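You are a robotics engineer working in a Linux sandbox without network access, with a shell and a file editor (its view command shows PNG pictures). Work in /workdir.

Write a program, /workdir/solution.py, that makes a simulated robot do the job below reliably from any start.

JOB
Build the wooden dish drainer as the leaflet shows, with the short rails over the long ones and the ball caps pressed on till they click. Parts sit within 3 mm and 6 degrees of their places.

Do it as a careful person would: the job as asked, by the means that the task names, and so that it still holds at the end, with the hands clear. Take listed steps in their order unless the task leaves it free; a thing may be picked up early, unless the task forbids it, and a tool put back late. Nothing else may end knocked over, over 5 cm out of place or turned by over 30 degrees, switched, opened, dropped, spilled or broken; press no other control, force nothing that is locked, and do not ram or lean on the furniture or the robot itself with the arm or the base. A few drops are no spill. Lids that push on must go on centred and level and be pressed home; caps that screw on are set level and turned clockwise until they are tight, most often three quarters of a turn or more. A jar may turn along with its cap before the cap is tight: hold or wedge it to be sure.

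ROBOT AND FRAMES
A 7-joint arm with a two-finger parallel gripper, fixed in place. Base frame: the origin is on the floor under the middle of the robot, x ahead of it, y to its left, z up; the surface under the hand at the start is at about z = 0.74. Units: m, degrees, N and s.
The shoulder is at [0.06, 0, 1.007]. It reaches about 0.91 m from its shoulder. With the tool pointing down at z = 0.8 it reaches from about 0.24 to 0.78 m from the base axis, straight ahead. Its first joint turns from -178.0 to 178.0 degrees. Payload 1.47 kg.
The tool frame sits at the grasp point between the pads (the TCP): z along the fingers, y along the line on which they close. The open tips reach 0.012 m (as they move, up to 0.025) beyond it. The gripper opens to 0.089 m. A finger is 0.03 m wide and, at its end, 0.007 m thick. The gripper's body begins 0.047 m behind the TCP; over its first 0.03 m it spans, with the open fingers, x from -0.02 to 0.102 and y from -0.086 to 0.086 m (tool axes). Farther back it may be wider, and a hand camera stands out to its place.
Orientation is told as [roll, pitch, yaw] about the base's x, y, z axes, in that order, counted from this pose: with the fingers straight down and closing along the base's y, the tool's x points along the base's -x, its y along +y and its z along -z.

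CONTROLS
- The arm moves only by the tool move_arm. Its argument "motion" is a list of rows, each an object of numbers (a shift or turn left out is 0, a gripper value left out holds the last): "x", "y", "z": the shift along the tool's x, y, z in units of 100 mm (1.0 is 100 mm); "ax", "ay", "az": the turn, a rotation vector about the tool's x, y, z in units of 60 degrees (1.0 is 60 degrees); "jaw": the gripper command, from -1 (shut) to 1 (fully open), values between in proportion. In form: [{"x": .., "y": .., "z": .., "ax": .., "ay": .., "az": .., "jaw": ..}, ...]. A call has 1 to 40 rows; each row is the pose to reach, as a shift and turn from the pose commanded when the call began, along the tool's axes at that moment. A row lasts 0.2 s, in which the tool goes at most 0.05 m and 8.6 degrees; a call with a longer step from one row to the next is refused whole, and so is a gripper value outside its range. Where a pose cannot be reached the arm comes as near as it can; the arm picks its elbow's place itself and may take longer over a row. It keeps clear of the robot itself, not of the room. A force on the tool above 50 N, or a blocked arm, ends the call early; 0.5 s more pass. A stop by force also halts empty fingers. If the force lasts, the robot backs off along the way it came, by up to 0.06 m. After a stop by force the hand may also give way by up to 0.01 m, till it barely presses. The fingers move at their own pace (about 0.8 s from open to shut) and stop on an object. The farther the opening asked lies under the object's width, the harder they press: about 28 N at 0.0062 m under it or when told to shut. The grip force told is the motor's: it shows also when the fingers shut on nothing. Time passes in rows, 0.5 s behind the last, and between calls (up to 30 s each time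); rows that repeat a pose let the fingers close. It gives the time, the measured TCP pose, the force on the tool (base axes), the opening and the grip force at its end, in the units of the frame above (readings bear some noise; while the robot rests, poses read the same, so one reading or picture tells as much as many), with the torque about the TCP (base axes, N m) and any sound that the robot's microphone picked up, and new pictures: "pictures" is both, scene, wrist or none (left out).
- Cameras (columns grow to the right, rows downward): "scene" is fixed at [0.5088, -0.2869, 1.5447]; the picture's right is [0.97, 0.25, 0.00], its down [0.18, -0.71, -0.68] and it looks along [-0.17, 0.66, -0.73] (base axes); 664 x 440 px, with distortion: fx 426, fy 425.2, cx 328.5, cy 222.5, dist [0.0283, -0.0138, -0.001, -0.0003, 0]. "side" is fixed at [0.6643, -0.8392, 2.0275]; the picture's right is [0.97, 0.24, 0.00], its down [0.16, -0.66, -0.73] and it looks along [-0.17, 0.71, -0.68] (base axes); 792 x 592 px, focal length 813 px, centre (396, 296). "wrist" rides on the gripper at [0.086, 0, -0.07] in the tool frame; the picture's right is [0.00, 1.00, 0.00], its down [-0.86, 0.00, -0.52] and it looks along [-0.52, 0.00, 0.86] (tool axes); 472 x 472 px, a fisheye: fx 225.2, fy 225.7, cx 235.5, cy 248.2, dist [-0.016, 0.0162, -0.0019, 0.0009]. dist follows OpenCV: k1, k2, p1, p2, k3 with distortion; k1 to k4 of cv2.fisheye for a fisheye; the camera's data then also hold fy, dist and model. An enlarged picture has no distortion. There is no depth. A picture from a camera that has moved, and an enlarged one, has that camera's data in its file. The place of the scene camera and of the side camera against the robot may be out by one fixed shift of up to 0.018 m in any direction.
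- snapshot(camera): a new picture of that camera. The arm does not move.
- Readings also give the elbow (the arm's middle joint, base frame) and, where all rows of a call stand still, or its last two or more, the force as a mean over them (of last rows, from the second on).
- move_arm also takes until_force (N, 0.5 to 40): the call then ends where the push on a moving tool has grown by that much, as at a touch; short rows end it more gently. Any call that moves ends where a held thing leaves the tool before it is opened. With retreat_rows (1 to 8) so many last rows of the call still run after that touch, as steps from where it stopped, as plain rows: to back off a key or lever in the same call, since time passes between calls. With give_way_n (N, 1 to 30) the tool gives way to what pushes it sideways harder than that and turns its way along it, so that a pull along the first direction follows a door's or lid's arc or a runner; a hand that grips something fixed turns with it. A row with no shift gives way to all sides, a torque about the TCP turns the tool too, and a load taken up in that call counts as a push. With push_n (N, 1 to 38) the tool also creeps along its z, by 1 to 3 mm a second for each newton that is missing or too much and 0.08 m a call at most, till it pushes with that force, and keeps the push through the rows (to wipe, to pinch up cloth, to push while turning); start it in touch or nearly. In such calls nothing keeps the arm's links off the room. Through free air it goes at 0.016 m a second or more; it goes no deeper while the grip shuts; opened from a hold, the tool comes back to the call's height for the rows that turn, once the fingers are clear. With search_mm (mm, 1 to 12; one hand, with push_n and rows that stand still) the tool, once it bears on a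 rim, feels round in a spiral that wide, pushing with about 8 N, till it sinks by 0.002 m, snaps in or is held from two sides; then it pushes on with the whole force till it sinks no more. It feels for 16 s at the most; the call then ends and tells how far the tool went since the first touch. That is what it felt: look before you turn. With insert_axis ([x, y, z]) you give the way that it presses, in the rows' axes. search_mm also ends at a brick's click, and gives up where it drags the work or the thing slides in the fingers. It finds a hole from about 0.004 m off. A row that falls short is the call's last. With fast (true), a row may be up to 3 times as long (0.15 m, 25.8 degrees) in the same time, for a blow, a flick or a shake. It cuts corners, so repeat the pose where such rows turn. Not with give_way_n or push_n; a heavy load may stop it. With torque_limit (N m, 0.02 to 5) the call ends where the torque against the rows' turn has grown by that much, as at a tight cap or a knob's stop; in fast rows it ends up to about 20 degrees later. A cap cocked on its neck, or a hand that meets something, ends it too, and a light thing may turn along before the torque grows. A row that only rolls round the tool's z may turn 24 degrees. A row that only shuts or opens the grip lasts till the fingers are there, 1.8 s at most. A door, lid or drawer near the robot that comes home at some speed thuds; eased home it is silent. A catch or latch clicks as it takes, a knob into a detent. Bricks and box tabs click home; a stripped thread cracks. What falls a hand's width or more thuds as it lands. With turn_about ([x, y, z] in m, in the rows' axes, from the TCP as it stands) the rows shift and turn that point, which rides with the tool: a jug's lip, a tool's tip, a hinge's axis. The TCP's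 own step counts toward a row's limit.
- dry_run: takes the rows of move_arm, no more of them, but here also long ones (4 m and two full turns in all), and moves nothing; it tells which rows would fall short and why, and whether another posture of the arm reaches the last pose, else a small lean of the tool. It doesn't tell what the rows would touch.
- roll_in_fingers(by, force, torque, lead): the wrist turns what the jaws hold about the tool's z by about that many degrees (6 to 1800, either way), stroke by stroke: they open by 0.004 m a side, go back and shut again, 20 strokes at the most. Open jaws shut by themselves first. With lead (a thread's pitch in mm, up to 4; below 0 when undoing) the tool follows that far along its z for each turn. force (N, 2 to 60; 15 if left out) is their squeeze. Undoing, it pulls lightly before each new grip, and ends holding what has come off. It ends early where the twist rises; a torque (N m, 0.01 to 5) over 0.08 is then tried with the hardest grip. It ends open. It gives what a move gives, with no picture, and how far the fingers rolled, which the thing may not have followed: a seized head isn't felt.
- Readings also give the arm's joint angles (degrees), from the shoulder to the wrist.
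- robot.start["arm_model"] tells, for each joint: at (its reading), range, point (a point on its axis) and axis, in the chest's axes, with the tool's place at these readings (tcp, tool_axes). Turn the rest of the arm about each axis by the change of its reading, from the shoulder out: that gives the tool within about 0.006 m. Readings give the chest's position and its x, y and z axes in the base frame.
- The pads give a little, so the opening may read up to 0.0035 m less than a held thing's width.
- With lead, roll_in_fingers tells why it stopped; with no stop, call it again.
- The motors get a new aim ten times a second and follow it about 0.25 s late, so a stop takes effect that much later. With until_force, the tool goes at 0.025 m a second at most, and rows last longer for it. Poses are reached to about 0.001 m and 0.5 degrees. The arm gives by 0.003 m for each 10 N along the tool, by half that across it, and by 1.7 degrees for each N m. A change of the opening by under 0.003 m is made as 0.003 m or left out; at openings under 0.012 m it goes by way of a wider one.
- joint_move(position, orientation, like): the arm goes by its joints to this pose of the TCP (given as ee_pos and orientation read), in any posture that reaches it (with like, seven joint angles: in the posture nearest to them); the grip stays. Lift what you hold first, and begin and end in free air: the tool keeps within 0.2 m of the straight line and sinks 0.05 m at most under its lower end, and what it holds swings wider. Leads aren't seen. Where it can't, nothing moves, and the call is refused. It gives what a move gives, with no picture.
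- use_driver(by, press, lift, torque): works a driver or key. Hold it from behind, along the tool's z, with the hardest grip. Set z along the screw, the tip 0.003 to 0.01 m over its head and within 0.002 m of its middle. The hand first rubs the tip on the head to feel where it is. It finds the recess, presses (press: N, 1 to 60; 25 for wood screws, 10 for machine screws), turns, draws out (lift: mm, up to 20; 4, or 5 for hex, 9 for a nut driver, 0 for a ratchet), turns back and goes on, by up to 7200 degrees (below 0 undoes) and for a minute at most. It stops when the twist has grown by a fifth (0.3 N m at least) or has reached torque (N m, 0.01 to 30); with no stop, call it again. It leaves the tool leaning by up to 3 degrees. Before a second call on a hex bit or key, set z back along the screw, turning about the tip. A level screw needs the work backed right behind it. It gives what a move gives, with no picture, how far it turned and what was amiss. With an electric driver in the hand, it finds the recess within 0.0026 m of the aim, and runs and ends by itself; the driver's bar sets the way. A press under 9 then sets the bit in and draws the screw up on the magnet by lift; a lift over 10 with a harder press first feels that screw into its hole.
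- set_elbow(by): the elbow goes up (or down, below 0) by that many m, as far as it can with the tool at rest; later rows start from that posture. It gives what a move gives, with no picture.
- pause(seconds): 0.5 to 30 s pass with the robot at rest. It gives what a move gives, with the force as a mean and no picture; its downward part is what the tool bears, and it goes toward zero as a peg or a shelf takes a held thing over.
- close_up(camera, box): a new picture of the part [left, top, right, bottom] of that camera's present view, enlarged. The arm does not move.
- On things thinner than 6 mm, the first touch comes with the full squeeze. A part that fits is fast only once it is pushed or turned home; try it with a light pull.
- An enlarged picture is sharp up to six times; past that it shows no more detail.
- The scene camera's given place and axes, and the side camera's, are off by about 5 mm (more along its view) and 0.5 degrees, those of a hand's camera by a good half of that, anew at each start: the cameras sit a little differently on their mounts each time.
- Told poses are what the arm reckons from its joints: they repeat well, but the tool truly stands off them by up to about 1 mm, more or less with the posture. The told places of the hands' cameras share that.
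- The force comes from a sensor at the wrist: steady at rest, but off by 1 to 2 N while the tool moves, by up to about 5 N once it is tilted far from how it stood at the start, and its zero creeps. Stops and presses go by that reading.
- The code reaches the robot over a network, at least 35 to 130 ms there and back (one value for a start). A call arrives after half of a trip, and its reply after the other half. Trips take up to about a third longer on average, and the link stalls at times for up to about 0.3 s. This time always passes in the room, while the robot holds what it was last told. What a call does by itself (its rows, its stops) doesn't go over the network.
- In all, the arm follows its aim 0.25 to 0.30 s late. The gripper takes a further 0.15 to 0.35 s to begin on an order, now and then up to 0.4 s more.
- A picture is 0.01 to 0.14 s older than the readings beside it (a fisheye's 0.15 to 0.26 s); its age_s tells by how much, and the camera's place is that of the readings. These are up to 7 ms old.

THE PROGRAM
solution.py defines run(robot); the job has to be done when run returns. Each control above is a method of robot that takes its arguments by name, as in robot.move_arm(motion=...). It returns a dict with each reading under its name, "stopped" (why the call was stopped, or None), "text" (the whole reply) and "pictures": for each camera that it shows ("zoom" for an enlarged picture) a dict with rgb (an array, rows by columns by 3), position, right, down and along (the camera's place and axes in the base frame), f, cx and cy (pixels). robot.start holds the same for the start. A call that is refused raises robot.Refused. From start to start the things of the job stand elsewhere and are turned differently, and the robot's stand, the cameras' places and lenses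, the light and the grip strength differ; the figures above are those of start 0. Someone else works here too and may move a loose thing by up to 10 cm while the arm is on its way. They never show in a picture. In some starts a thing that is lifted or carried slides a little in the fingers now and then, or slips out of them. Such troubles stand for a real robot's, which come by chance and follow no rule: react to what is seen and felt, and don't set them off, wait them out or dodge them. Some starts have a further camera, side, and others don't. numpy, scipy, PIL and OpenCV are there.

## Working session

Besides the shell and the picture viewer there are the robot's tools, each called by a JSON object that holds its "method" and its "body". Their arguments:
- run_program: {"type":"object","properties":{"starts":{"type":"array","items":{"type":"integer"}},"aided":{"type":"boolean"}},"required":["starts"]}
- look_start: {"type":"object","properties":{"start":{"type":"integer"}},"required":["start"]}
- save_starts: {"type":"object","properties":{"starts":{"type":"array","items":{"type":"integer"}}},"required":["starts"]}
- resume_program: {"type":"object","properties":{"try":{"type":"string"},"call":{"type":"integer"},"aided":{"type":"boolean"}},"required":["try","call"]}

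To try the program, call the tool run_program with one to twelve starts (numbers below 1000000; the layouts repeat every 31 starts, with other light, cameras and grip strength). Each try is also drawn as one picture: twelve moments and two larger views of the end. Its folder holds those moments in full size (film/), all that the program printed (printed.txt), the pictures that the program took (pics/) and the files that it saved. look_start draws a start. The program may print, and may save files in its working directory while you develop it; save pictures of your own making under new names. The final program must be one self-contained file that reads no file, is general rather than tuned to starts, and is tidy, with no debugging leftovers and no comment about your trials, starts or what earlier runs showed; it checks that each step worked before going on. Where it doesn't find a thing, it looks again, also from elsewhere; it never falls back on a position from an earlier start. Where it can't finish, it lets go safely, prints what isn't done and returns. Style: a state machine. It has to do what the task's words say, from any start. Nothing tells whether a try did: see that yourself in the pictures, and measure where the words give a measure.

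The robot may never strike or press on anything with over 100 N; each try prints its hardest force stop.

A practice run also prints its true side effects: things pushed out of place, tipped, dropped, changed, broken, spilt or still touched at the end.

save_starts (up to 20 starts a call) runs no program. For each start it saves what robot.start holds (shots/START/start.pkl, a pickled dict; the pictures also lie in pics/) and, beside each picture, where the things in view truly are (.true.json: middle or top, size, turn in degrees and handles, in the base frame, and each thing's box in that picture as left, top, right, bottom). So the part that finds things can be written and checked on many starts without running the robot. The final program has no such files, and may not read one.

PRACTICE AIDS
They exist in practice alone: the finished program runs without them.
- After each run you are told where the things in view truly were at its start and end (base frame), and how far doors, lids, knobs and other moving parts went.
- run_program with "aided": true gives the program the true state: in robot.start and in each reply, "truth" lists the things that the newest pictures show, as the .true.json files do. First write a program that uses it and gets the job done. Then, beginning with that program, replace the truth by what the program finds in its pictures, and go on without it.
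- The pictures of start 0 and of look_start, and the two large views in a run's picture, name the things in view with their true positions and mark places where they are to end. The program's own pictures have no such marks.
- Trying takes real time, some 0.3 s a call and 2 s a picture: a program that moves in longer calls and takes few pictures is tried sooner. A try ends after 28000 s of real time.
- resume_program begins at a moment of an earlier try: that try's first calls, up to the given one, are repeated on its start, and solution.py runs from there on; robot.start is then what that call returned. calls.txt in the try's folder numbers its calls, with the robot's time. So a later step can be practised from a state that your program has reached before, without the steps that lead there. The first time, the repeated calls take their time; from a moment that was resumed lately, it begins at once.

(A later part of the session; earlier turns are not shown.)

```bash
cd /workdir; grep -v "state at\|   pic\|== choose\|^board\|^ball\|^measure" runs/051_start153/debug.txt | cut -c1-190 | head -90
```

```text
== approach ball cap 1035.8 [ 19.2  16.1  -3.1 103.2  -0.7  62.  126.6]
== push ball cap 1035.8 [ 19.2  16.1  -3.1 103.2  -0.7  62.  126.6]
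== borrow_peg ball cap 1035.8 [ 19.2  16.1  -3.1 103.2  -0.7  62.  126.6]
down None [-0.1333  0.1784  0.2819] [-0.3  0.  -0.3]
shut 0.012 [-0.37  0.11 -0.43]
== push ball cap 1053.7 [ -1.    8.1  12.7 106.7  -1.7  65.4 -50.1]
PUSH False [-69.71  41.98  11.84] [ 13.84 -26.62   0.  ] [  8.35   0.5    0.89   1.05   0.73 -11.06]
   pushed None [-0.3668 -0.1453  0.2781] [-0.5  0.1 -0.5]
== study ball cap 1072.8 [  3.3  13.4   6.7 100.8  -0.6  66.7  12.9]
study ball cap [0.5399 0.0631 0.7642] [-0.01  0.05  0.07 -0.02 -2.37  0.  ] 233 0.6332
== approach ball cap 1087.1 [  -8.7   13.    -1.6  107.2   10.6   71.1 -142.8]
== return_peg ball cap 1087.1 [  -8.7   13.    -1.6  107.2   10.6   71.1 -142.8]
== carry peg 1087.1 [  -8.7   13.    -1.6  107.2   10.6   71.1 -142.8]
goal [11.12  0.51  0.87 -0.17  0.27 51.11]
== align peg 1100.5 [  8.5   8.4   2.9 105.9  -0.6  66.2 -50.7]
stayed peg [0.5614 0.0984 0.8501] [ 0.11 -0.83  0.35 -0.18 -0.36 -0.  ] 101 0.5372
== insert peg 1103.2 [  8.3   8.4   2.8 106.3  -0.1  65.6 -51.1]
in stopped in row 10: t [-0.0281  0.208  -0.7473] [0.07 0.3  0.75]
== release peg 1111.0 [  8.2  15.    3.  115.3  -0.6  49.8 -50.8]
seated peg 0.776
== approach ball cap 1114.2 [  8.   12.1   3.1 113.2  -0.4  54.8 -51. ]
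shift 35.5783 [  7.09   0.48   0.8   10.75 -11.27  -6.03] 0.044
approach ball cap [0.54   0.0588 0.7642] [-0.08 -4.64  0.    0.    0.    0.  ] 17 0.2833
SETBACK Setback('a ball cap is not where it was') 
== recover ball cap 1120.5 [  4.8  -0.7  -1.4 132.3  18.2  39.1 -10.9]
== study ball cap 1123.4 [  4.8  -0.7  -1.4 132.2  18.2  39.2 -10.9]
study ball cap [0.5399 0.0631 0.7633] [-0.05  0.19  0.36 -1.21 -6.72  0.  ] 187 0.5282
== approach ball cap 1135.3 [ -10.2   23.7   -0.6   97.     8.5   72.9 -152.2]
shift 35.5923 [  7.1    0.48   0.8   10.75 -11.27  -6.04] 0.044
approach ball cap [0.5401 0.0633 0.7633] [-0.27 -0.21  0.    0.    0.    0.  ] 32 0.6667
== pick ball cap 1150.5 [  6.8  -0.4  -3.5 131.9  18.5  39.6 -11.4]
down None [ 0.0613 -0.4464  0.4063] [-0.6 -0.1 -0.2]
shut 0.0256 [-0.37 -0.07  0.11]
== set_down ball cap 1161.4 [  6.1  -1.1  -2.9 131.6  17.8  40.4 -10.3]
rest stopped in row 10: t [ 0.2188 -0.2538 -0.1627] [-0.4  0.2 -0.1]
== study ball cap 1171.2 [ -7.   26.5 -17.6 105.3  11.   44.8 -10.1]
study ball cap [ 0.5979 -0.2263  0.7699] [-0.09  0.11 -0.1   0.9   1.22  0.  ] 209 0.5251
== approach ball cap 1182.3 [-16.9  20.1  -4.2 108.3  -8.9  51.7 -87.7]
hold -3.9405 [-22.86   0.58   0.8    0.    -0.    -7.14] 0.044
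approach ball cap [ 0.5987 -0.2266  0.7699] [0.64 0.2  0.   0.   0.   0.  ] 101 0.7769
== pick ball cap 1194.8 [ -9.2  30.7 -16.2  98.2  10.7  52.7   0.2]
down None [ 0.5168  0.187  -0.3606] [-0.4 -0.1 -0.6]
shut 0.0256 [-0.51 -0.07 -0.53]
== carry ball cap 1201.3 [ -9.1  31.7 -16.1  98.4  10.5  51.6   0.5]
goal [14.52  0.58  0.86 -0.2   0.09  2.89]
== align ball cap 1205.6 [ 14.2  21.8   0.3 100.5  -0.2  57.9  -2.9]
stayed ball cap [0.6046 0.1412 0.865 ] [-0.65 -0.84  0.61  0.2  -0.    0.  ] 124 0.6889
pin post [0.6232 0.1452 0.748 ] [ 0.65 -0.09  0.    0.   -0.22  0.  ] 91 0.7398
== feel_in ball cap 1208.4 [14.3 25.3  0.2 95.6 -0.5 58.8 -2.6]
in stopped in row 4: th [ 0.11 -0.34  9.04] [ 0.25 -0.13  0.11]
in stopped in row 5: th [ 0.71 -0.34  9.04] [-0.2   0.11  0.12]
in stopped in row 5: th [0.31 0.66 7.94] [-0.26 -0.13 -0.04]
in stopped in row 8: th [-0.0917 -0.4374 -0.2633] [-0.1   0.17  0.43]
== release ball cap 1221.1 [16.1 27.9 -1.7 97.4  0.3 55.  -3.1]
== press_cap ball cap 1224.7 [16.  25.1 -1.7 94.9  0.2 60.3 -3.1]
touch [ 0.3186 -0.365  -1.1044] False
   !! call 657 move_arm None snap
CLICK True [ 4.82  0.83 -2.2 ] [-2.21 -0.63 18.6 ]
STOP: one more cap
== withdraw ball cap 1241.3 [15.7 24.7 -1.4 95.4  0.5 59.8 -3.2]
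== report ball cap 1244.9 [ 14.9 -41.4  -0.7 135.9   0.   67.8  -0.6]
TRUEEND 15 [(255.1, 'cutlery pot', [244.6, -71.2, 12.5], 0), (1.0, 'long rail', [-0.8, -0.6, -0.0], 0), (0.7, 'corner post', [0.5, 0.0, -0.5], 1)] [(255.1, 'cutlery pot', [244.6, -71.2, 12.5
cpu 49.2326 calls 663
```

{"method": "resume_program", "body": {"try": "050_start138", "call": 693, "aided": true}}

```text
start 138: the program ran to its end; ended at 1948 s after 275 calls; force stops 0; side effects: none; picture: runs/052_start138/film.png
truly, at the start (base frame, m): drilled drainer board middle [0.366, -0.308, 0.752], turned -130.0 degrees; plate peg middle [0.152, -0.428, 0.807], turned -135.0 degrees; plate peg middle [0.103, -0.477, 0.807], turned -135.0 degrees; plate peg middle [0.053, -0.527, 0.807], turned -135.0 degrees; plate peg middle [0.194, -0.47, 0.807], turned -135.0 degrees; plate peg middle [0.145, -0.52, 0.807], turned -135.0 degrees; plate peg middle [0.095, -0.569, 0.807], turned -135.0 degrees; corner post middle [0.263, -0.515, 0.8], turned -135.0 degrees; corner post middle [0.222, -0.556, 0.8], turned -135.0 degrees; corner post middle [0.181, -0.597, 0.8], turned -135.0 degrees; corner post middle [0.14, -0.638, 0.8], turned -135.0 degrees; long rail middle [0.641, 0.026, 0.767], turned -47.0 degrees; short rail middle [0.6, -0.012, 0.767], turned -47.0 degrees; long rail middle [0.559, -0.05, 0.767], turned -47.0 degrees; short rail middle [0.518, -0.089, 0.767], turned -47.0 degrees; cutlery pot middle [-0.004, -0.456, 0.807], turned -135.0 degrees
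truly, at the end (base frame, m): drilled drainer board middle [0.366, -0.308, 0.752], turned -130.0 degrees; plate peg middle [0.425, -0.3, 0.801], turned -105.0 degrees; plate peg middle [0.391, -0.215, 0.801], turned -6.0 degrees; plate peg middle [0.335, -0.283, 0.801], turned -43.0 degrees; plate peg middle [0.453, -0.266, 0.801], turned -99.0 degrees; plate peg middle [0.397, -0.334, 0.801], turned -159.0 degrees; plate peg middle [0.363, -0.249, 0.801], turned -17.0 degrees; corner post middle [0.529, -0.272, 0.794], turned 170.0 degrees; corner post middle [0.361, -0.475, 0.794], turned -115.0 degrees; corner post middle [0.372, -0.142, 0.794], turned 6.0 degrees; corner post middle [0.203, -0.345, 0.794], turned -115.0 degrees; long rail middle [0.287, -0.244, 0.815], turned -130.0 degrees; short rail middle [0.282, -0.41, 0.825], turned -40.0 degrees; long rail middle [0.445, -0.373, 0.815], turned -130.0 degrees; short rail middle [0.45, -0.206, 0.825], turned -39.0 degrees; cutlery pot middle [-0.004, -0.456, 0.807], turned -135.0 degrees
Not done: 3 x ball cap, 1 x cutlery pot still to be fitted (the hand met something on its way to a ball cap).
```

{"method": "resume_program", "body": {"try": "050_start143", "call": 764, "aided": true}}

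```text
start 143: the program ran to its end; ended at 2234 s after 294 calls; force stops 0; side effects: none; picture: runs/053_start143/film.png
truly, at the start (base frame, m): drilled drainer board middle [0.519, 0.017, 0.752], turned -86.0 degrees; plate peg middle [0.46, -0.245, 0.807], turned -90.0 degrees; plate peg middle [0.46, -0.315, 0.807], turned -90.0 degrees; plate peg middle [0.46, -0.385, 0.807], turned -90.0 degrees; plate peg middle [0.52, -0.245, 0.807], turned -90.0 degrees; plate peg middle [0.52, -0.315, 0.807], turned -90.0 degrees; plate peg middle [0.52, -0.385, 0.807], turned -90.0 degrees; corner post middle [0.6, -0.228, 0.8], turned -90.0 degrees; corner post middle [0.6, -0.286, 0.8], turned -90.0 degrees; corner post middle [0.6, -0.344, 0.8], turned -90.0 degrees; corner post middle [0.6, -0.402, 0.8], turned -90.0 degrees; long rail middle [0.479, 0.409, 0.767], turned 5.0 degrees; short rail middle [0.484, 0.353, 0.767], turned 5.0 degrees; long rail middle [0.489, 0.297, 0.767], turned 5.0 degrees; short rail middle [0.494, 0.241, 0.767], turned 5.0 degrees; cutlery pot middle [0.37, -0.375, 0.807], turned -90.0 degrees
truly, at the end (base frame, m): drilled drainer board middle [0.519, 0.017, 0.752], turned -86.0 degrees; plate peg middle [0.556, 0.064, 0.801], turned 4.0 degrees; plate peg middle [0.473, 0.102, 0.801], turned -15.0 degrees; plate peg middle [0.479, 0.015, 0.801], turned -134.0 degrees; plate peg middle [0.553, 0.108, 0.801], turned 25.0 degrees; plate peg middle [0.558, 0.02, 0.801], turned -116.0 degrees; plate peg middle [0.476, 0.058, 0.801], turned 85.0 degrees; corner post middle [0.612, 0.156, 0.794], turned 15.0 degrees; corner post middle [0.63, -0.107, 0.794], turned -26.0 degrees; corner post middle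 [0.408, 0.142, 0.794], turned 14.0 degrees; corner post middle [0.427, -0.122, 0.794], turned -71.0 degrees; long rail middle [0.418, 0.011, 0.815], turned -86.0 degrees; short rail middle [0.528, -0.115, 0.825], turned 4.0 degrees; long rail middle [0.621, 0.025, 0.815], turned -86.0 degrees; short rail middle [0.51, 0.149, 0.825], turned 4.0 degrees; cutlery pot middle [0.37, -0.375, 0.807], turned -90.0 degrees
Not done: 1 x ball cap, 1 x cutlery pot still to be fitted (a ball cap does not go in).
```

```bash
cd /workdir; for d in runs/052_* runs/053_*; do echo "## $d"; grep "PUSH\|pushed\|SETBACK\|^shift\|^hold\|STOP\|_peg\|^hunt\|CRASH\|!!" $d/debug.txt | cut -c1-170 | head -70; done
```

```text
## runs/052_start138
== borrow_peg ball cap 1333.0 [ -2.6 -29.7 -27.4 155.5 -28.2  54.5 -75.2]
PUSH False [-49.77 -58.19  11.68] [  4.97 -10.92   0.  ] [-37.66   0.38   0.89  -0.89  -0.18 121.87]
   pushed None [ 0.4635 -0.2961  0.3367] [-0.6  0.  -1.2]
== return_peg ball cap 1384.6 [-24.3 -46.7 -16.1 161.3 -16.5  62.5  53.2]
shift 80.8638 [-39.24   0.37   0.8    2.57 -10.55   0.24] 0.044
SETBACK Setback('a ball cap is not where it was') 
== borrow_peg ball cap 1434.0 [ -29.2   -7.9  -45.3  139.6   19.7   68.3 -140. ]
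PUSH False [-44.84 -67.82  11.41] [26.69 13.7   0.  ] [-40.83   0.37   0.89   0.57   0.75 -56.5 ]
   pushed None [-0.0183  0.1999 -0.5942] [-0.9  0.  -1.1]
PUSH False [-20.31 -54.05  10.84] [19.14 -5.79  0.  ] [-42.7    0.38   0.89  -1.05   0.48  -9.17]
   pushed None [ 0.0796 -0.1683 -0.2181] [-1.  -0.4 -1.1]
== return_peg ball cap 1537.5 [-34.7 -10.2 -21.4 136.1  -5.   54.6 -15.9]
   !! call 786 move_arm stopped in row 6: the held thing left the tool; the commanded pose is now the measured one None
SETBACK Setback('stopped in row 6: the held thing left the tool; the commanded pose is now the measured one') 
hunt [ 0.3054 -0.3096  0.772 ] [(np.float64(0.77), 'Rod', array([ 0.298, -0.314,  0.817])), (np.float64(0.75), 'Rod', array([ 0.298, -0.315,  0.818])), (np.float64(0.57),
hold 0.6657 [-52.89   0.39   0.87   0.    -0.     7.89] 0.03
shift 74.5757 [-46.44   0.38   0.8   14.36  -6.04  17.49] 0.044
SETBACK Setback('the hand met something on its way to a ball cap') 
shift 53.2748 [-46.18   0.37   0.8    6.69  -8.3    8.88] 0.044
SETBACK Setback('the hand met something on its way to a ball cap') 
shift 85.6884 [-46.59   0.37   0.8   14.37  -6.    17.65] 0.031
SETBACK Setback('the hand met something on its way to a ball cap') 
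== borrow_peg ball cap 1743.0 [-32.2 -10.7 -18.3 145.1  -7.8  45.8 -77.2]
PUSH False [ -0.67 -59.8   11.62] [28.53  9.28  0.  ] [-47.58   0.38   0.89   0.83  -0.03 115.36]
   pushed None [ 0.1705  0.1526 -0.6065] [-1.2  0.  -0.7]
== return_peg ball cap 1808.6 [-51.4 -21.7  -9.7 139.    9.   63.6  81.6]
shift 77.8569 [-51.2    0.4    0.8    6.27   7.79 141.2 ] 0.044
hold -3.9863 [-73.36   0.58   0.8    0.    -0.    -1.64] 0.044
   !! call 963 move_arm None snap
STOP: one more cap
## runs/053_start143
== borrow_peg ball cap 1564.7 [  2.6 -16.5  -3.1 141.2   9.2  64.6  41. ]
PUSH False [-120.25  -81.86   11.45] [-11.36   3.86   0.  ] [  15.98    0.41    0.89    9.46   12.71 -135.5 ]
   pushed None [-0.6218 -0.3292 -0.1124] [0.9 0.1 0.2]
PUSH False [-130.7   -79.93   11.16] [28.52  9.32  0.  ] [ 29.31   0.42   0.87 -36.08  12.86 142.32]
   pushed None [-0.2337 -0.5129  0.1261] [0.6 0.  0.3]
PUSH False [-99.61 -77.34  12.1 ] [29.68  4.38  0.  ] [10.42  0.4   0.89 15.6   4.6  49.71]
   pushed None [ 0.1019  0.1645 -0.2901] [ 0.9  0.2 -0.1]
PUSH False [-69.37 -71.97  11.46] [27.64 11.67  0.  ] [ 10.85   0.4    0.89  -0.95   0.55 152.58]
   pushed None [-0.0229  0.3905  0.4579] [0.8 0.1 0.2]
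PUSH False [-41.99 -59.26  11.44] [29.96  1.46  0.  ] [   6.08    0.4     0.89    0.93   -0.39 -103.94]
   pushed None [-0.5824 -0.2696  0.0799] [ 0.6 -0.2 -0.1]
PUSH False [-12.18 -57.97  11.48] [19.94  1.53  0.  ] [  3.34   0.4    0.89   0.61   0.82 -22.8 ]
   pushed None [0.2082 0.4837 0.1363] [0.6 0.5 0.1]
== return_peg ball cap 1870.7 [  5.4 -21.6  -9.5 148.5   0.7  57.5  43.4]
== borrow_peg ball cap 1897.7 [ 26.4  -3.8 -12.7 132.8   0.3  50.2 -50.2]
PUSH False [  8.1  -58.62  11.61] [23.11 19.13  0.  ] [-0.15  0.41  0.89 -0.12  1.   12.95]
   pushed None [-0.3045 -0.2567 -0.1956] [ 0.2 -0.6 -0.3]
== return_peg ball cap 1946.9 [ 29.    3.6 -23.8 118.5  -7.6  63.2 -56.3]
shift 97.7897 [ -1.68   0.44   0.79   1.89   6.37 -16.56] 0.044
shift 46.662 [-35.93   0.68   0.8  -10.58   4.48  67.05] 0.044
shift 3.5257 [ -36.31    0.67    0.8   -12.87    2.7  -101.83] 0.044
hold -35.9647 [-34.23   0.56   0.8    0.    -0.     4.23] 0.044
SETBACK Setback('a ball cap does not go in') 
   !! call 1053 move_arm None snap
STOP: one more cap
```

```bash
cd /workdir && ls && ls dev && cat dev/final.sh dev/build.sh
```

```text
__pycache__
dev
dev_bak_0050
dev_bak_0200
dev_bak_0800
dev_bak_1000
dev_bak_1100
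dev_bak_1300
final_v1.py
mont.py
pics
runs
shots
solution.py
start0
v
base.py
build.sh
cases.py
dbg.py
e1.py
e10.py
e11.py
e12.py
e13.py
e14.py
e2.py
e3.py
e4.py
e5.py
e6.py
e7.py
e8.py
e9.py
ed.py
ends.py
final.py
final.sh
first_states.pkl
fits.py
leaflets.pkl
lint.py
load.py
meas1.py
meas2.py
off.py
par.sh
r_state.py
resume.py
s0_head.py
s1_geom.py
s2_view.py
s3_edges.py
s4_arm.py
s5_things.py
s6_pilot.py
s7_eyes.py
s8_job.py
show.sh
slides.py
st.py
stop1.py
story.sh
sum.sh
t1.py
t10.py
t11.py
t12.py
t13.py
t14.py
t15.py
t16.py
t17.py
t2.py
t20.py
t21.py
t3.py
t4.py
t40.py
t41.py
t42.py
t43.py
t44.py
t5.py
t6.py
t7.py
t8.py
t9.py
x_ball.py
x_search.py
xstop4.py
xstopcap.py
#!/bin/bash
cd /workdir; python3 dev/final.py "$@" && python3 dev/lint.py ${1:-solution.py}
#!/bin/bash
# usage: dev/build.sh [extra files...]  -> solution.py
cd /workdir; cat dev/s[0-9]*.py "$@" > solution.py; python3 -m py_compile solution.py && wc -l solution.py
```

```bash
cd /workdir && wc -l dev/s*.py && cat dev/s8_job.py
```

```text
    22 dev/s0_head.py
    82 dev/s1_geom.py
    89 dev/s2_view.py
   237 dev/s3_edges.py
   196 dev/s4_arm.py
   515 dev/s5_things.py
   361 dev/s6_pilot.py
   391 dev/s7_eyes.py
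   485 dev/s8_job.py
    10 dev/slides.py
    18 dev/st.py
     9 dev/stop1.py
  2415 total


# ---------------------------------------------------------------- the job

class Job:
    """The state machine. Each state is a method that returns the next state, or None at the end."""

    SETBACKS_PER_STEP, SHIFTS_PER_STEP, PRESSES_PER_CAP, INSPECTIONS, LOANS = 24, 30, 3, 3, 6

    def __init__(self, robot):
        self.robot = robot
        self.arm, self.world = Arm(robot), World()
        self.pilot = Pilot(self.arm, self.world)
        self.eyes = Eyes(robot, self.arm, self.world, self.pilot)
        self.seat = self.part = self.hold = self.rest = self.goal = None
        self.setbacks = self.shifts = self.misses = self.jams = self.presses = self.inspections = self.loans = 0
        self.is_board_checked = False
        self.last_seen, self.hunts = None, 0
        self.trouble, self.dead_ends, self.flaws = "", [], []

    def run(self):
        state = self.find_board
        while state:
            dbg('==', state.__name__, self.part and self.part.kind.name, self.arm.reply['time_s'], self.arm.joints)
            try:
                state = state()
            except (Setback, self.robot.Refused, ValueError, IndexError, cv2.error) as error:
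                dbg('SETBACK', repr(error), '' if isinstance(error, Setback) else traceback.format_exc())
                self.trouble = str(error)
                self.setbacks += 1
                excess = self.setbacks - self.SETBACKS_PER_STEP
                state = self.recover if excess <= 0 else self.give_up if excess <= 2 else self.report

    # -- getting to know the table

    def find_board(self):
        """Finds the board in the first pictures, or else by looking round, and confirms it from above."""
        arm, board = self.arm, self.world.board
        heading = bearing(arm.pose.p - arm.shoulder)
        if self.setbacks:
            heading = (0, 50, -50, 100, -100)[(self.setbacks - 1) % 5]
            arm.jump(arm.overlook(heading))
            views = [self.eyes.wide()]
        else:
            views = [View(picture, np.zeros(6)) for picture in self.robot.start["pictures"].values()]
        found = [search_flat([view], BOARD_EDGES, BOARD_TOP, arm.shoulder + 0.3 * level(heading), 0.65,
                             np.arange(0, 360, 3), 0.004)[0] for view in views]
        guess = max(found, key=lambda option: option[0])[1]
        arm.jump(arm.overlook(bearing(guess.p - arm.shoulder), 0.38))
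        arm.run([arm.aim] * 2)
        score, fit = self.eyes.find_base(board, [self.eyes.wide()], guess.p, 0.12)
        if score < 0.4:
            raise Setback("the board is not in sight")
        board.pose = fit.pose
        return self.survey

    def survey(self):
        """Calibrates the camera on the board and maps the leaflet, the trays and the loose parts."""
        world, eyes = self.world, self.eyes
        middle = world.board.pose.p
        heading = bearing(middle - self.arm.shoulder)
        views = []
        for side in (0, 38, -38):
            self.pilot.travel(self.arm.overlook(heading + side + 9 * np.sin(2 * self.setbacks)))
            views.append(eyes.wide())
        world.leaflet = eyes.find_leaflet(views)
        near = []
        for twist, lean in ((-80, 0), (80, 0), (0, 14)):
            self.pilot.travel(eyes.aimed_at(middle, twist, lean, 0.27))
            near += eyes.look(0.01, world.board.pose([(x, y, 0) for x, y in CORNER_HOLES]))
        eyes.calibrate(views + near)
        world.leaflet = eyes.find_leaflet(views)
        dbg('fix', eyes.fix, world.board.pose.p, world.board.pose.yaw)
        if not eyes.track(world.board, near):
            raise Setback("the board has moved")
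        for tray in (world.peg_tray, world.rail_tray):
            score, fit = eyes.find_base(tray, views, middle, 0.5)
            if score < 0.3 or fit.share < 0.3:
                raise Setback(f"the {tray.name} is not in sight")
            tray.pose = fit.pose
        world.stock()

        views += near[::2]
        pot = Part(POT, world.peg_tray.pose @ Pose(TRAY_POT), status=ROUGH)
        pot.pose = eyes.search(pot, views[:3], pot.middle, 0.06, 1)[0].pose
        world.parts.append(pot)
        dbg('pot', pot.pose.p, pot.tilt, dbg_truth('pot', pot.middle))
        world.parts += [Part(CAP, CAP.pose_at(ball, Z), status=ROUGH) for ball in eyes.balls(views, middle, 0.55)[:4]]
        return self.choose

    def choose(self):
        """Takes up the leaflet's next step."""
        if self.part and self.part.seat and self.part.kind is CAP and not self.part.is_pressed:
            return self.press_cap
        seat = next(iter(self.world.empty_seats()), None)
        if seat is None:
            return self.inspect
        if seat is not self.seat:
            self.seat, self.part = seat, None
            self.setbacks = self.shifts = self.misses = self.jams = self.presses = 0
            self.dead_ends, self.pilot.used_spots, self.pilot.tight_spots, self.arm.clicked = [], [], [], False
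        if self.part is None or self.part.seat:
            loose = [part for part in self.world.parts if part.kind is seat.kind and not part.seat]
            if loose:
                self.part = min(loose, key=lambda part: np.linalg.norm(part.middle - self.world.board.pose.p))
            else:
                self.part = Part(seat.kind, self.world.peg_tray.pose)
                self.world.parts.append(self.part)
                self.lose(self.part.pose)
        return {KNOWN: self.approach, ROUGH: self.study, LOST: self.hunt}[self.part.status]

    # -- finding a part

    def lose(self, pose):
        """Notes that the part has to be searched for."""
        part = self.part
        part.pose, part.status, part.seat = pose, LOST, None
        if self.last_seen is None:
            self.last_seen, self.hunts = at_height(part.middle, TRAY_TOP + 0.02), 0

    def look_round(self, centre, distance, closely=False):
        """Views of a place from three sides. They also show whether the board, or the part's tray, has moved."""
        views = self.eyes.circle(centre, distance, self.part, closely)
        for base in self.world.bases:
            if base in (self.world.board, self.part.base):
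                self.eyes.track(base, views)
        return views

    def hunt(self):
        """Searches for a part that was dropped or moved: where it was last seen, and by turns all round there."""
        part, eyes = self.part, self.eyes
        centre = self.last_seen + 0.17 * level(137.0 * self.hunts) * (self.hunts > 1 and self.hunts % 4 != 1)
        self.hunts += 1
        views = self.look_round(centre, 0.26)
        found = eyes.candidates(part, views, centre)
        dbg('hunt', centre, [(round(g.merit, 2), type(g.kind).__name__, g.middle.round(3)) for g in sorted(found, key=lambda g: -g.merit)[:4]])
        if not found:
            raise Setback(f"a {part.kind.name} cannot be found")

        def promise(guess):
            return guess.merit - 0.15 * sum(np.linalg.norm(guess.middle - point) < 0.03 for point in self.dead_ends)

        _, part.kind, part.pose = max(found, key=promise)
        part.status = ROUGH
        return self.study

    def study(self):
        """Looks closely at a part from three sides, to learn just how it stands or lies."""
        part, eyes = self.part, self.eyes
        views = self.look_round(part.middle, 0.16 if part.kind is CAP else 0.22, closely=True)
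        guess = eyes.measure(part, views)
        if guess is None:
            self.dead_ends.append(part.middle)
            self.lose(part.pose)
            raise Setback(f"a {part.kind.name} is not where it was")
        part.kind, part.pose, part.status, self.last_seen = guess.kind, guess.pose, KNOWN, None
        part.seat = self.world.seat_under(part)
        part.base = self.world.board if part.seat else None
        return self.choose

    # -- handling a part

    def approach(self):
        """Chooses a grasp, goes over it and checks the part's place from there."""
        part, kind = self.part, self.part.kind
        plan = self.pilot.plan(part, self.world.board.pose @ self.seat.pose)
        is_stuck = plan.hold is None or self.misses >= 3
        if self.pilot.load and (not is_stuck or self.shifts >= 20):
            return self.return_peg
        if (is_stuck or plan.rest) and self.shifts >= self.SHIFTS_PER_STEP:
            self.trouble = f"a {kind.name} cannot be brought into a good hold"
            return self.withdraw
        if is_stuck:
            return self.push
        self.pilot.width, self.rest = plan.width, plan.rest
        dbg('shift' if self.rest else 'hold', plan.cost, self.arm.polar(plan.hold), plan.opening)
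        self.misses += 1
        self.pilot.travel(plan.hold, plan.opening)
        views = self.eyes.look(kind.width, *part.ends())
        frame = Pose(part.middle)
        spread = [3, 3, 0, 0, 0, 0 if kind.is_round and part.tilt < 1 else 2]
        fit = self.eyes.fit_part(part, views, spread, (0.005, 0.002, 0.001), frame)
        dbg_fit('approach', part, views, fit)
        if fit.share < 0.3:
            part.status = ROUGH
            raise Setback(f"a {kind.name} is not where it was")
        self.hold, part.pose = fit.pose @ part.pose.inverse() @ plan.hold, fit.pose
        return self.pick

    def push(self):
        """Pushes or drags a part that lies too tight to be taken out into the open.

        A peg serves as a stick where the fingers do not reach, as for a cap within the rails.
        """
        arm, pilot, part = self.arm, self.pilot, self.part
        may_borrow = not pilot.load and self.loans < self.LOANS
        is_caged = part.kind is CAP and self.world.is_over_board(part.middle)
        stroke = None if may_borrow and is_caged else pilot.plan_push(part)
        self.shifts, self.misses, part.status = self.shifts + 1, 0, ROUGH
        if stroke is None and (may_borrow or pilot.load):
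            return self.borrow_peg if may_borrow else self.return_peg
        if stroke is None:
            raise Setback(f"a {part.kind.name} lies where the hand cannot get at it")
        lead, end, shift, is_on_top = stroke
        pilot.tight_spots.append(part.middle)
        dbg('PUSH', is_on_top, self.world.board.pose.inverse()(part.middle) * 1000, shift @ self.world.board.pose.R * 1000, arm.polar(end))
        pilot.travel(lead[0])
        arm.grip(0)
        met = any(arm.line(pose, 0.005, rest=2, until_force=5) for pose in lead)
        if not met and is_on_top:
            idle, way = arm.force, at_height(end.p - lead[-1].p, 0.0)
            arm.line(lead[-1].shifted(-0.008 * Z), 0.002, until_force=2)
            arm.line(arm.aim.shifted(way), 0.003, push_n=3, until_force=8, insert_axis=(-arm.aim.R[2]).tolist())
            dbg('   pushed', arm.reply['stopped'], (arm.pose.p - end.p) * 1000, arm.force - idle)
            arm.ease(idle)
        elif not met:
            arm.line(end, 0.005, rest=1, until_force=6)
            dbg('   pushed', str(arm.reply['stopped'])[:20], (arm.pose.p - end.p) * 1000, arm.force)
            shift = shift + (arm.pose.p - end.p) * [1, 1, 0]
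            arm.line(lead[-1], 0.008)
        if pilot.load:
            arm.line(lead[0], 0.008)
            pilot.check_load()
        if met:
            raise Setback(f"the hand met something on its way to a {part.kind.name}")
        part.pose, part.base = part.pose.shifted(shift), None
        pilot.rise()
        return self.study

    def borrow_peg(self):
        """Draws a peg out of the board. Its seat stays reckoned as filled while it is in the hand."""
        self.loans += 1
        loan = self.pilot.plan_loan(self.part)
        if loan is None:
            raise Setback(f"a {self.part.kind.name} lies where the hand cannot get at it")
        peg, hold = loan
        self.pilot.width = PEG.width
        self.pilot.travel(hold, PEG.opening)
        self.take(peg, hold)
        return self.push

    def return_peg(self):
        """Makes the borrowed peg the part in hand again, so that it is seated before anything else."""
        self.part, self.rest, self.jams = self.pilot.load, None, 0
        self.seat, self.part.seat = self.part.seat, None
        return self.carry

    def take(self, part, hold):
        """Comes down on a part, shuts the fingers, checks their opening and lifts."""
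        arm, pilot = self.arm, self.pilot
        arm.line(Pose(at_height(hold.p, arm.aim.p[2] - 0.005), hold.R), 0.005)
        stopped = arm.line(hold, 0.005, rest=1, until_force=6)
        dbg('down', stopped, (arm.pose.p - hold.p) * 1000, arm.force)
        if stopped and arm.pose.p[2] - hold.p[2] > 0.002:
            raise Setback(f"the hand met something on its way to a {part.kind.name}")
        grip = arm.pose.inverse() @ part.pose
        arm.grip(0)
        dbg('shut', arm.gap, arm.force)
        if not pilot.holds():
            arm.grip(max(arm.gap, pilot.width) + 0.005)
            raise Setback(f"the fingers missed a {part.kind.name}")
        pilot.load, pilot.grip = part, grip.shifted(-grip(part.kind.middle)[1] * Y)
        part.base, part.status, self.misses = None, KNOWN, 0
        pilot.rise(0.03)

    def pick(self):
        """Takes the part. If that fails, it has to be looked at again."""
        self.part.status = ROUGH
        self.take(self.part, self.hold)
        return self.set_down if self.rest else self.carry

    def set_down(self):
        """Puts the load on a free spot, from where it can be taken in a better way."""
        arm, part = self.arm, self.part
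        self.pilot.travel(self.rest)
        self.shifts += 1
        arm.line(self.rest.shifted(-0.006 * Z), 0.003, until_force=3)
        dbg('rest', str(arm.reply['stopped'])[:20], (arm.pose.p - self.rest.p) * 1000, arm.force)
        self.pilot.let_go()
        self.pilot.used_spots.append(part.middle)
        part.status = ROUGH
        self.pilot.rise()
        return self.study

    def carry(self):
        """Brings the load over its seat. A cap stops a little short of it, so that it does not hide its pin."""
        goal = self.pilot.placing_pose(self.world.board.pose @ self.seat.pose)
        if goal is None:
            self.rest = self.pilot.plan_rest()
            raise Setback(f"a {self.part.kind.name} cannot be brought to its place as it is held")
        dbg('goal', self.arm.polar(goal))
        standoff = 0.025 * Z - 0.018 * level(goal.yaw) if self.part.kind is CAP else 0.012 * Z
        self.pilot.travel(goal.shifted(self.seat.entry * Z + standoff))
        return self.align

    def align(self):
        """Measures the board and the load in the same pictures."""
        arm, part, kind, seat, board = self.arm, self.part, self.part.kind, self.seat, self.world.board
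        part.pose, before = arm.pose @ self.pilot.grip, board.pose
        groups = part.ends()
        if kind.is_round:
            groups = [[part.pose.p, (board.pose @ seat.pose)(seat.entry * Z)], [part.pose(kind.height * Z)]]
        views = self.eyes.look(kind.width, *groups)
        is_confirmed, self.is_board_checked = self.is_board_checked, False
        if not self.eyes.track(board, views) and not is_confirmed:
            return self.check_board
        if before.gap_to(board.pose)[0] > 0.008:
            return self.carry
        self.pilot.grip = arm.pose.inverse() @ self.eyes.fit_load(views).pose
        target = self.eyes.target(seat, views)
        if not self.pilot.is_ready(target):
            return self.carry
        self.goal = self.pilot.aligned(target)
        arm.line(Pose(at_height(self.goal.p, arm.aim.p[2] - 0.002), self.goal.R), 0.005)
        return self.feel_in if kind in (CAP, POT) else self.insert

    def check_board(self):
        """Looks for the board from three sides."""
        board = self.world.board
        if not self.eyes.track(board, self.eyes.circle(board.pose.p, 0.27)):
            raise Setback("the board is not where it was")
        self.is_board_checked = True
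        return self.carry

    def lower(self, aside, force):
        """Lowers the load by feel, a little aside from its goal. Returns what the force read in free air."""
        arm, goal = self.arm, self.goal.shifted(aside)
        arm.line(goal.shifted((self.seat.entry + 0.003) * Z), 0.004, rest=2)
        arm.resync()
        idle = arm.force
        arm.line(goal.shifted(-0.008 * Z), 0.003, until_force=force)
        dbg('in', str(arm.reply['stopped'])[:20], (arm.pose.p - self.goal.p) * 1000, arm.force - idle)
        return idle

    def height(self):
        """How far the load is above its seat."""
        self.pilot.check_load()
        return self.arm.pose.p[2] - self.goal.p[2]

    def has_entered(self):
        return self.height() < self.seat.entry - self.seat.lead_in

    def insert(self):
        """Lowers the load. If it catches on the rim, it is pressed lightly and left to find its way."""
        arm = self.arm
        idle = self.lower(np.zeros(3), 5)
        if self.height() > 0.003:
            arm.press(9, 8, give_way_n=1.5)
            dbg('PRESS', arm.reply['stopped'], (arm.pose.p - self.goal.p) * 1000, arm.force - idle)
            arm.ease(idle)
        if self.jams and not self.has_entered():
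            arm.press(8, 3, search_mm=4)
            dbg('SEARCH', arm.reply['stopped'], (arm.pose.p - self.goal.p) * 1000, arm.force - idle)
            arm.ease(idle)
        return self.release

    def feel_in(self):
        """Tries the load lightly at spots round the one where it sank most.

        A press would swivel a cap in the fingers, and would not guide the pot. The first spot lies a little inward,
        since the arm yields outward as it bears on something.
        """
        inward, stride = bearing(self.arm.shoulder - self.goal.p), 0.0006 if self.part.kind is CAP else 0.0012
        aside, tries = 0.0004 * level(inward), []
        while len(tries) < 12 and not self.has_entered():
            self.lower(aside, 4)
            tries.append((self.height(), aside))
            aside = min(tries, key=lambda tried: tried[0])[1] + stride * level(inward + 137.5 * len(tries))
        return self.release

    def release(self):
        """Lets go of a part that has gone in, and checks how it sits. A cap is checked by touch, as it is pressed."""
        part, board = self.part, self.world.board
        if not self.has_entered():
            self.jams += 1
            raise Setback(f"a {part.kind.name} does not go in")
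        felt_home = abs(self.height()) < 0.0025
        self.pilot.let_go()
        part.pose, part.status = board.pose @ self.seat.pose, ROUGH
        self.pilot.rise()
        part.base = board
        if part.kind is not CAP:
            views = self.eyes.look(0.03, *part.ends())
            self.eyes.track(board, views)
            shares = [guess.merit for guess in self.eyes.socketed(part, views, part.middle, 0.005)]
            dbg('seated', part.kind.name, *shares)
            if max(shares, default=0) < 0.35 or not felt_home:
                return self.study
        part.seat, part.status = self.seat, KNOWN
        return self.choose

    def press_cap(self):
        """Presses on a cap with the shut fingers till it clicks. One that has caught on its pin is taken off again."""
        arm, cap = self.arm, self.part
        tool = self.pilot.pressing_pose(cap)
        self.pilot.travel(tool)
        arm.grip(0)
        arm.line(tool.shifted(0.011 * Z), 0.005, rest=2)
        idle = arm.force
        arm.line(tool.shifted(-0.008 * Z), 0.002, until_force=3)
        dbg('touch', (arm.pose.p - tool.p) * 1000, arm.clicked)
        height = arm.pose.p[2] - tool.p[2]
        if height < -0.005:
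            self.lose(cap.pose)
            raise Setback("a ball cap is not felt on its post")
        if height > 0.002:
            cap.pose, cap.seat, cap.status = cap.pose.shifted(height * Z), None, ROUGH
            raise Setback("a ball cap has caught on its pin")
        arm.press(22, 10)
        if not arm.clicked:
            arm.press(34, 10)
        dbg('CLICK', arm.clicked, (arm.pose.p - tool.p) * 1000, arm.force - idle)
        arm.ease(idle)
        self.pilot.rise()
        self.presses += 1
        cap.is_pressed = arm.clicked or self.presses >= self.PRESSES_PER_CAP
        if cap.is_pressed and not arm.clicked:
            self.flaws.append("a ball cap did not click")
        return self.choose

    # -- setbacks and the end

    def recover(self):
        """Gets the hand into free air, finds out whether it still has its load, and takes up the step again."""
        arm, pilot = self.arm, self.pilot
        arm.wait(1.0)
        if pilot.load and not pilot.holds():
            self.part, self.last_seen, pilot.load = pilot.load, None, None
            self.lose(arm.pose @ pilot.grip)
            arm.wait(2.0)
        arm.resync()
        pilot.rise()
        if not self.world.parts:
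            return self.find_board
        if pilot.load is None or pilot.load is not self.part:
            return self.choose
        if self.jams >= 3:
            self.rest, self.jams = pilot.plan_rest(), 1
        return self.set_down if self.rest else self.carry

    def inspect(self):
        """Looks the finished drainer over from three sides, and goes back to a peg or pot that is out of place."""
        world = self.world
        self.inspections += 1
        views = self.eyes.circle(world.board.pose(0.05 * Z), 0.27)
        self.eyes.track(world.board, views)
        astray = [part for part in world.parts if part.seat and self.eyes.is_astray(part, views)]
        unpinned = [part for part in astray if part.kind in (PEG, POT)]
        if unpinned and self.inspections < self.INSPECTIONS:
            for part in unpinned:
                part.seat, part.status = None, ROUGH
            return self.choose
        self.flaws += [f"a {part.kind.name} seems out of place" for part in astray]
        return self.withdraw

    def give_up(self):
        """Sets down what the hand holds: on a free spot if there is a way to one, or else straight below."""
        arm, pilot = self.arm, self.pilot
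        arm.wait(1.0)
        arm.resync()
        if pilot.load:
            with suppress(Setback):
                pilot.rise()
                pilot.travel(pilot.plan_rest() or arm.aim)
            arm.line(arm.aim.shifted(-0.2 * Z), 0.005, until_force=3)
            pilot.let_go()
        pilot.rise()
        return self.withdraw

    def withdraw(self):
        """Takes the open hand well clear of the table."""
        self.pilot.travel(self.arm.overlook(bearing(self.arm.pose.p - self.arm.shoulder), 0.34), FULL_GAP)
        return self.report

    def report(self):
        """Says what is done and what is not."""
        missing = [seat.kind.name for seat in self.world.empty_seats()]
        if missing:
            counts = ", ".join(f"{missing.count(name)} x {name}" for name in dict.fromkeys(missing))
            self.flaws.append(f"{counts} still to be fitted ({self.trouble})")
        print(f"Not done: {'; '.join(self.flaws)}." if self.flaws else "The dish drainer is built.")


def run(robot):
    Job(robot).run()
```

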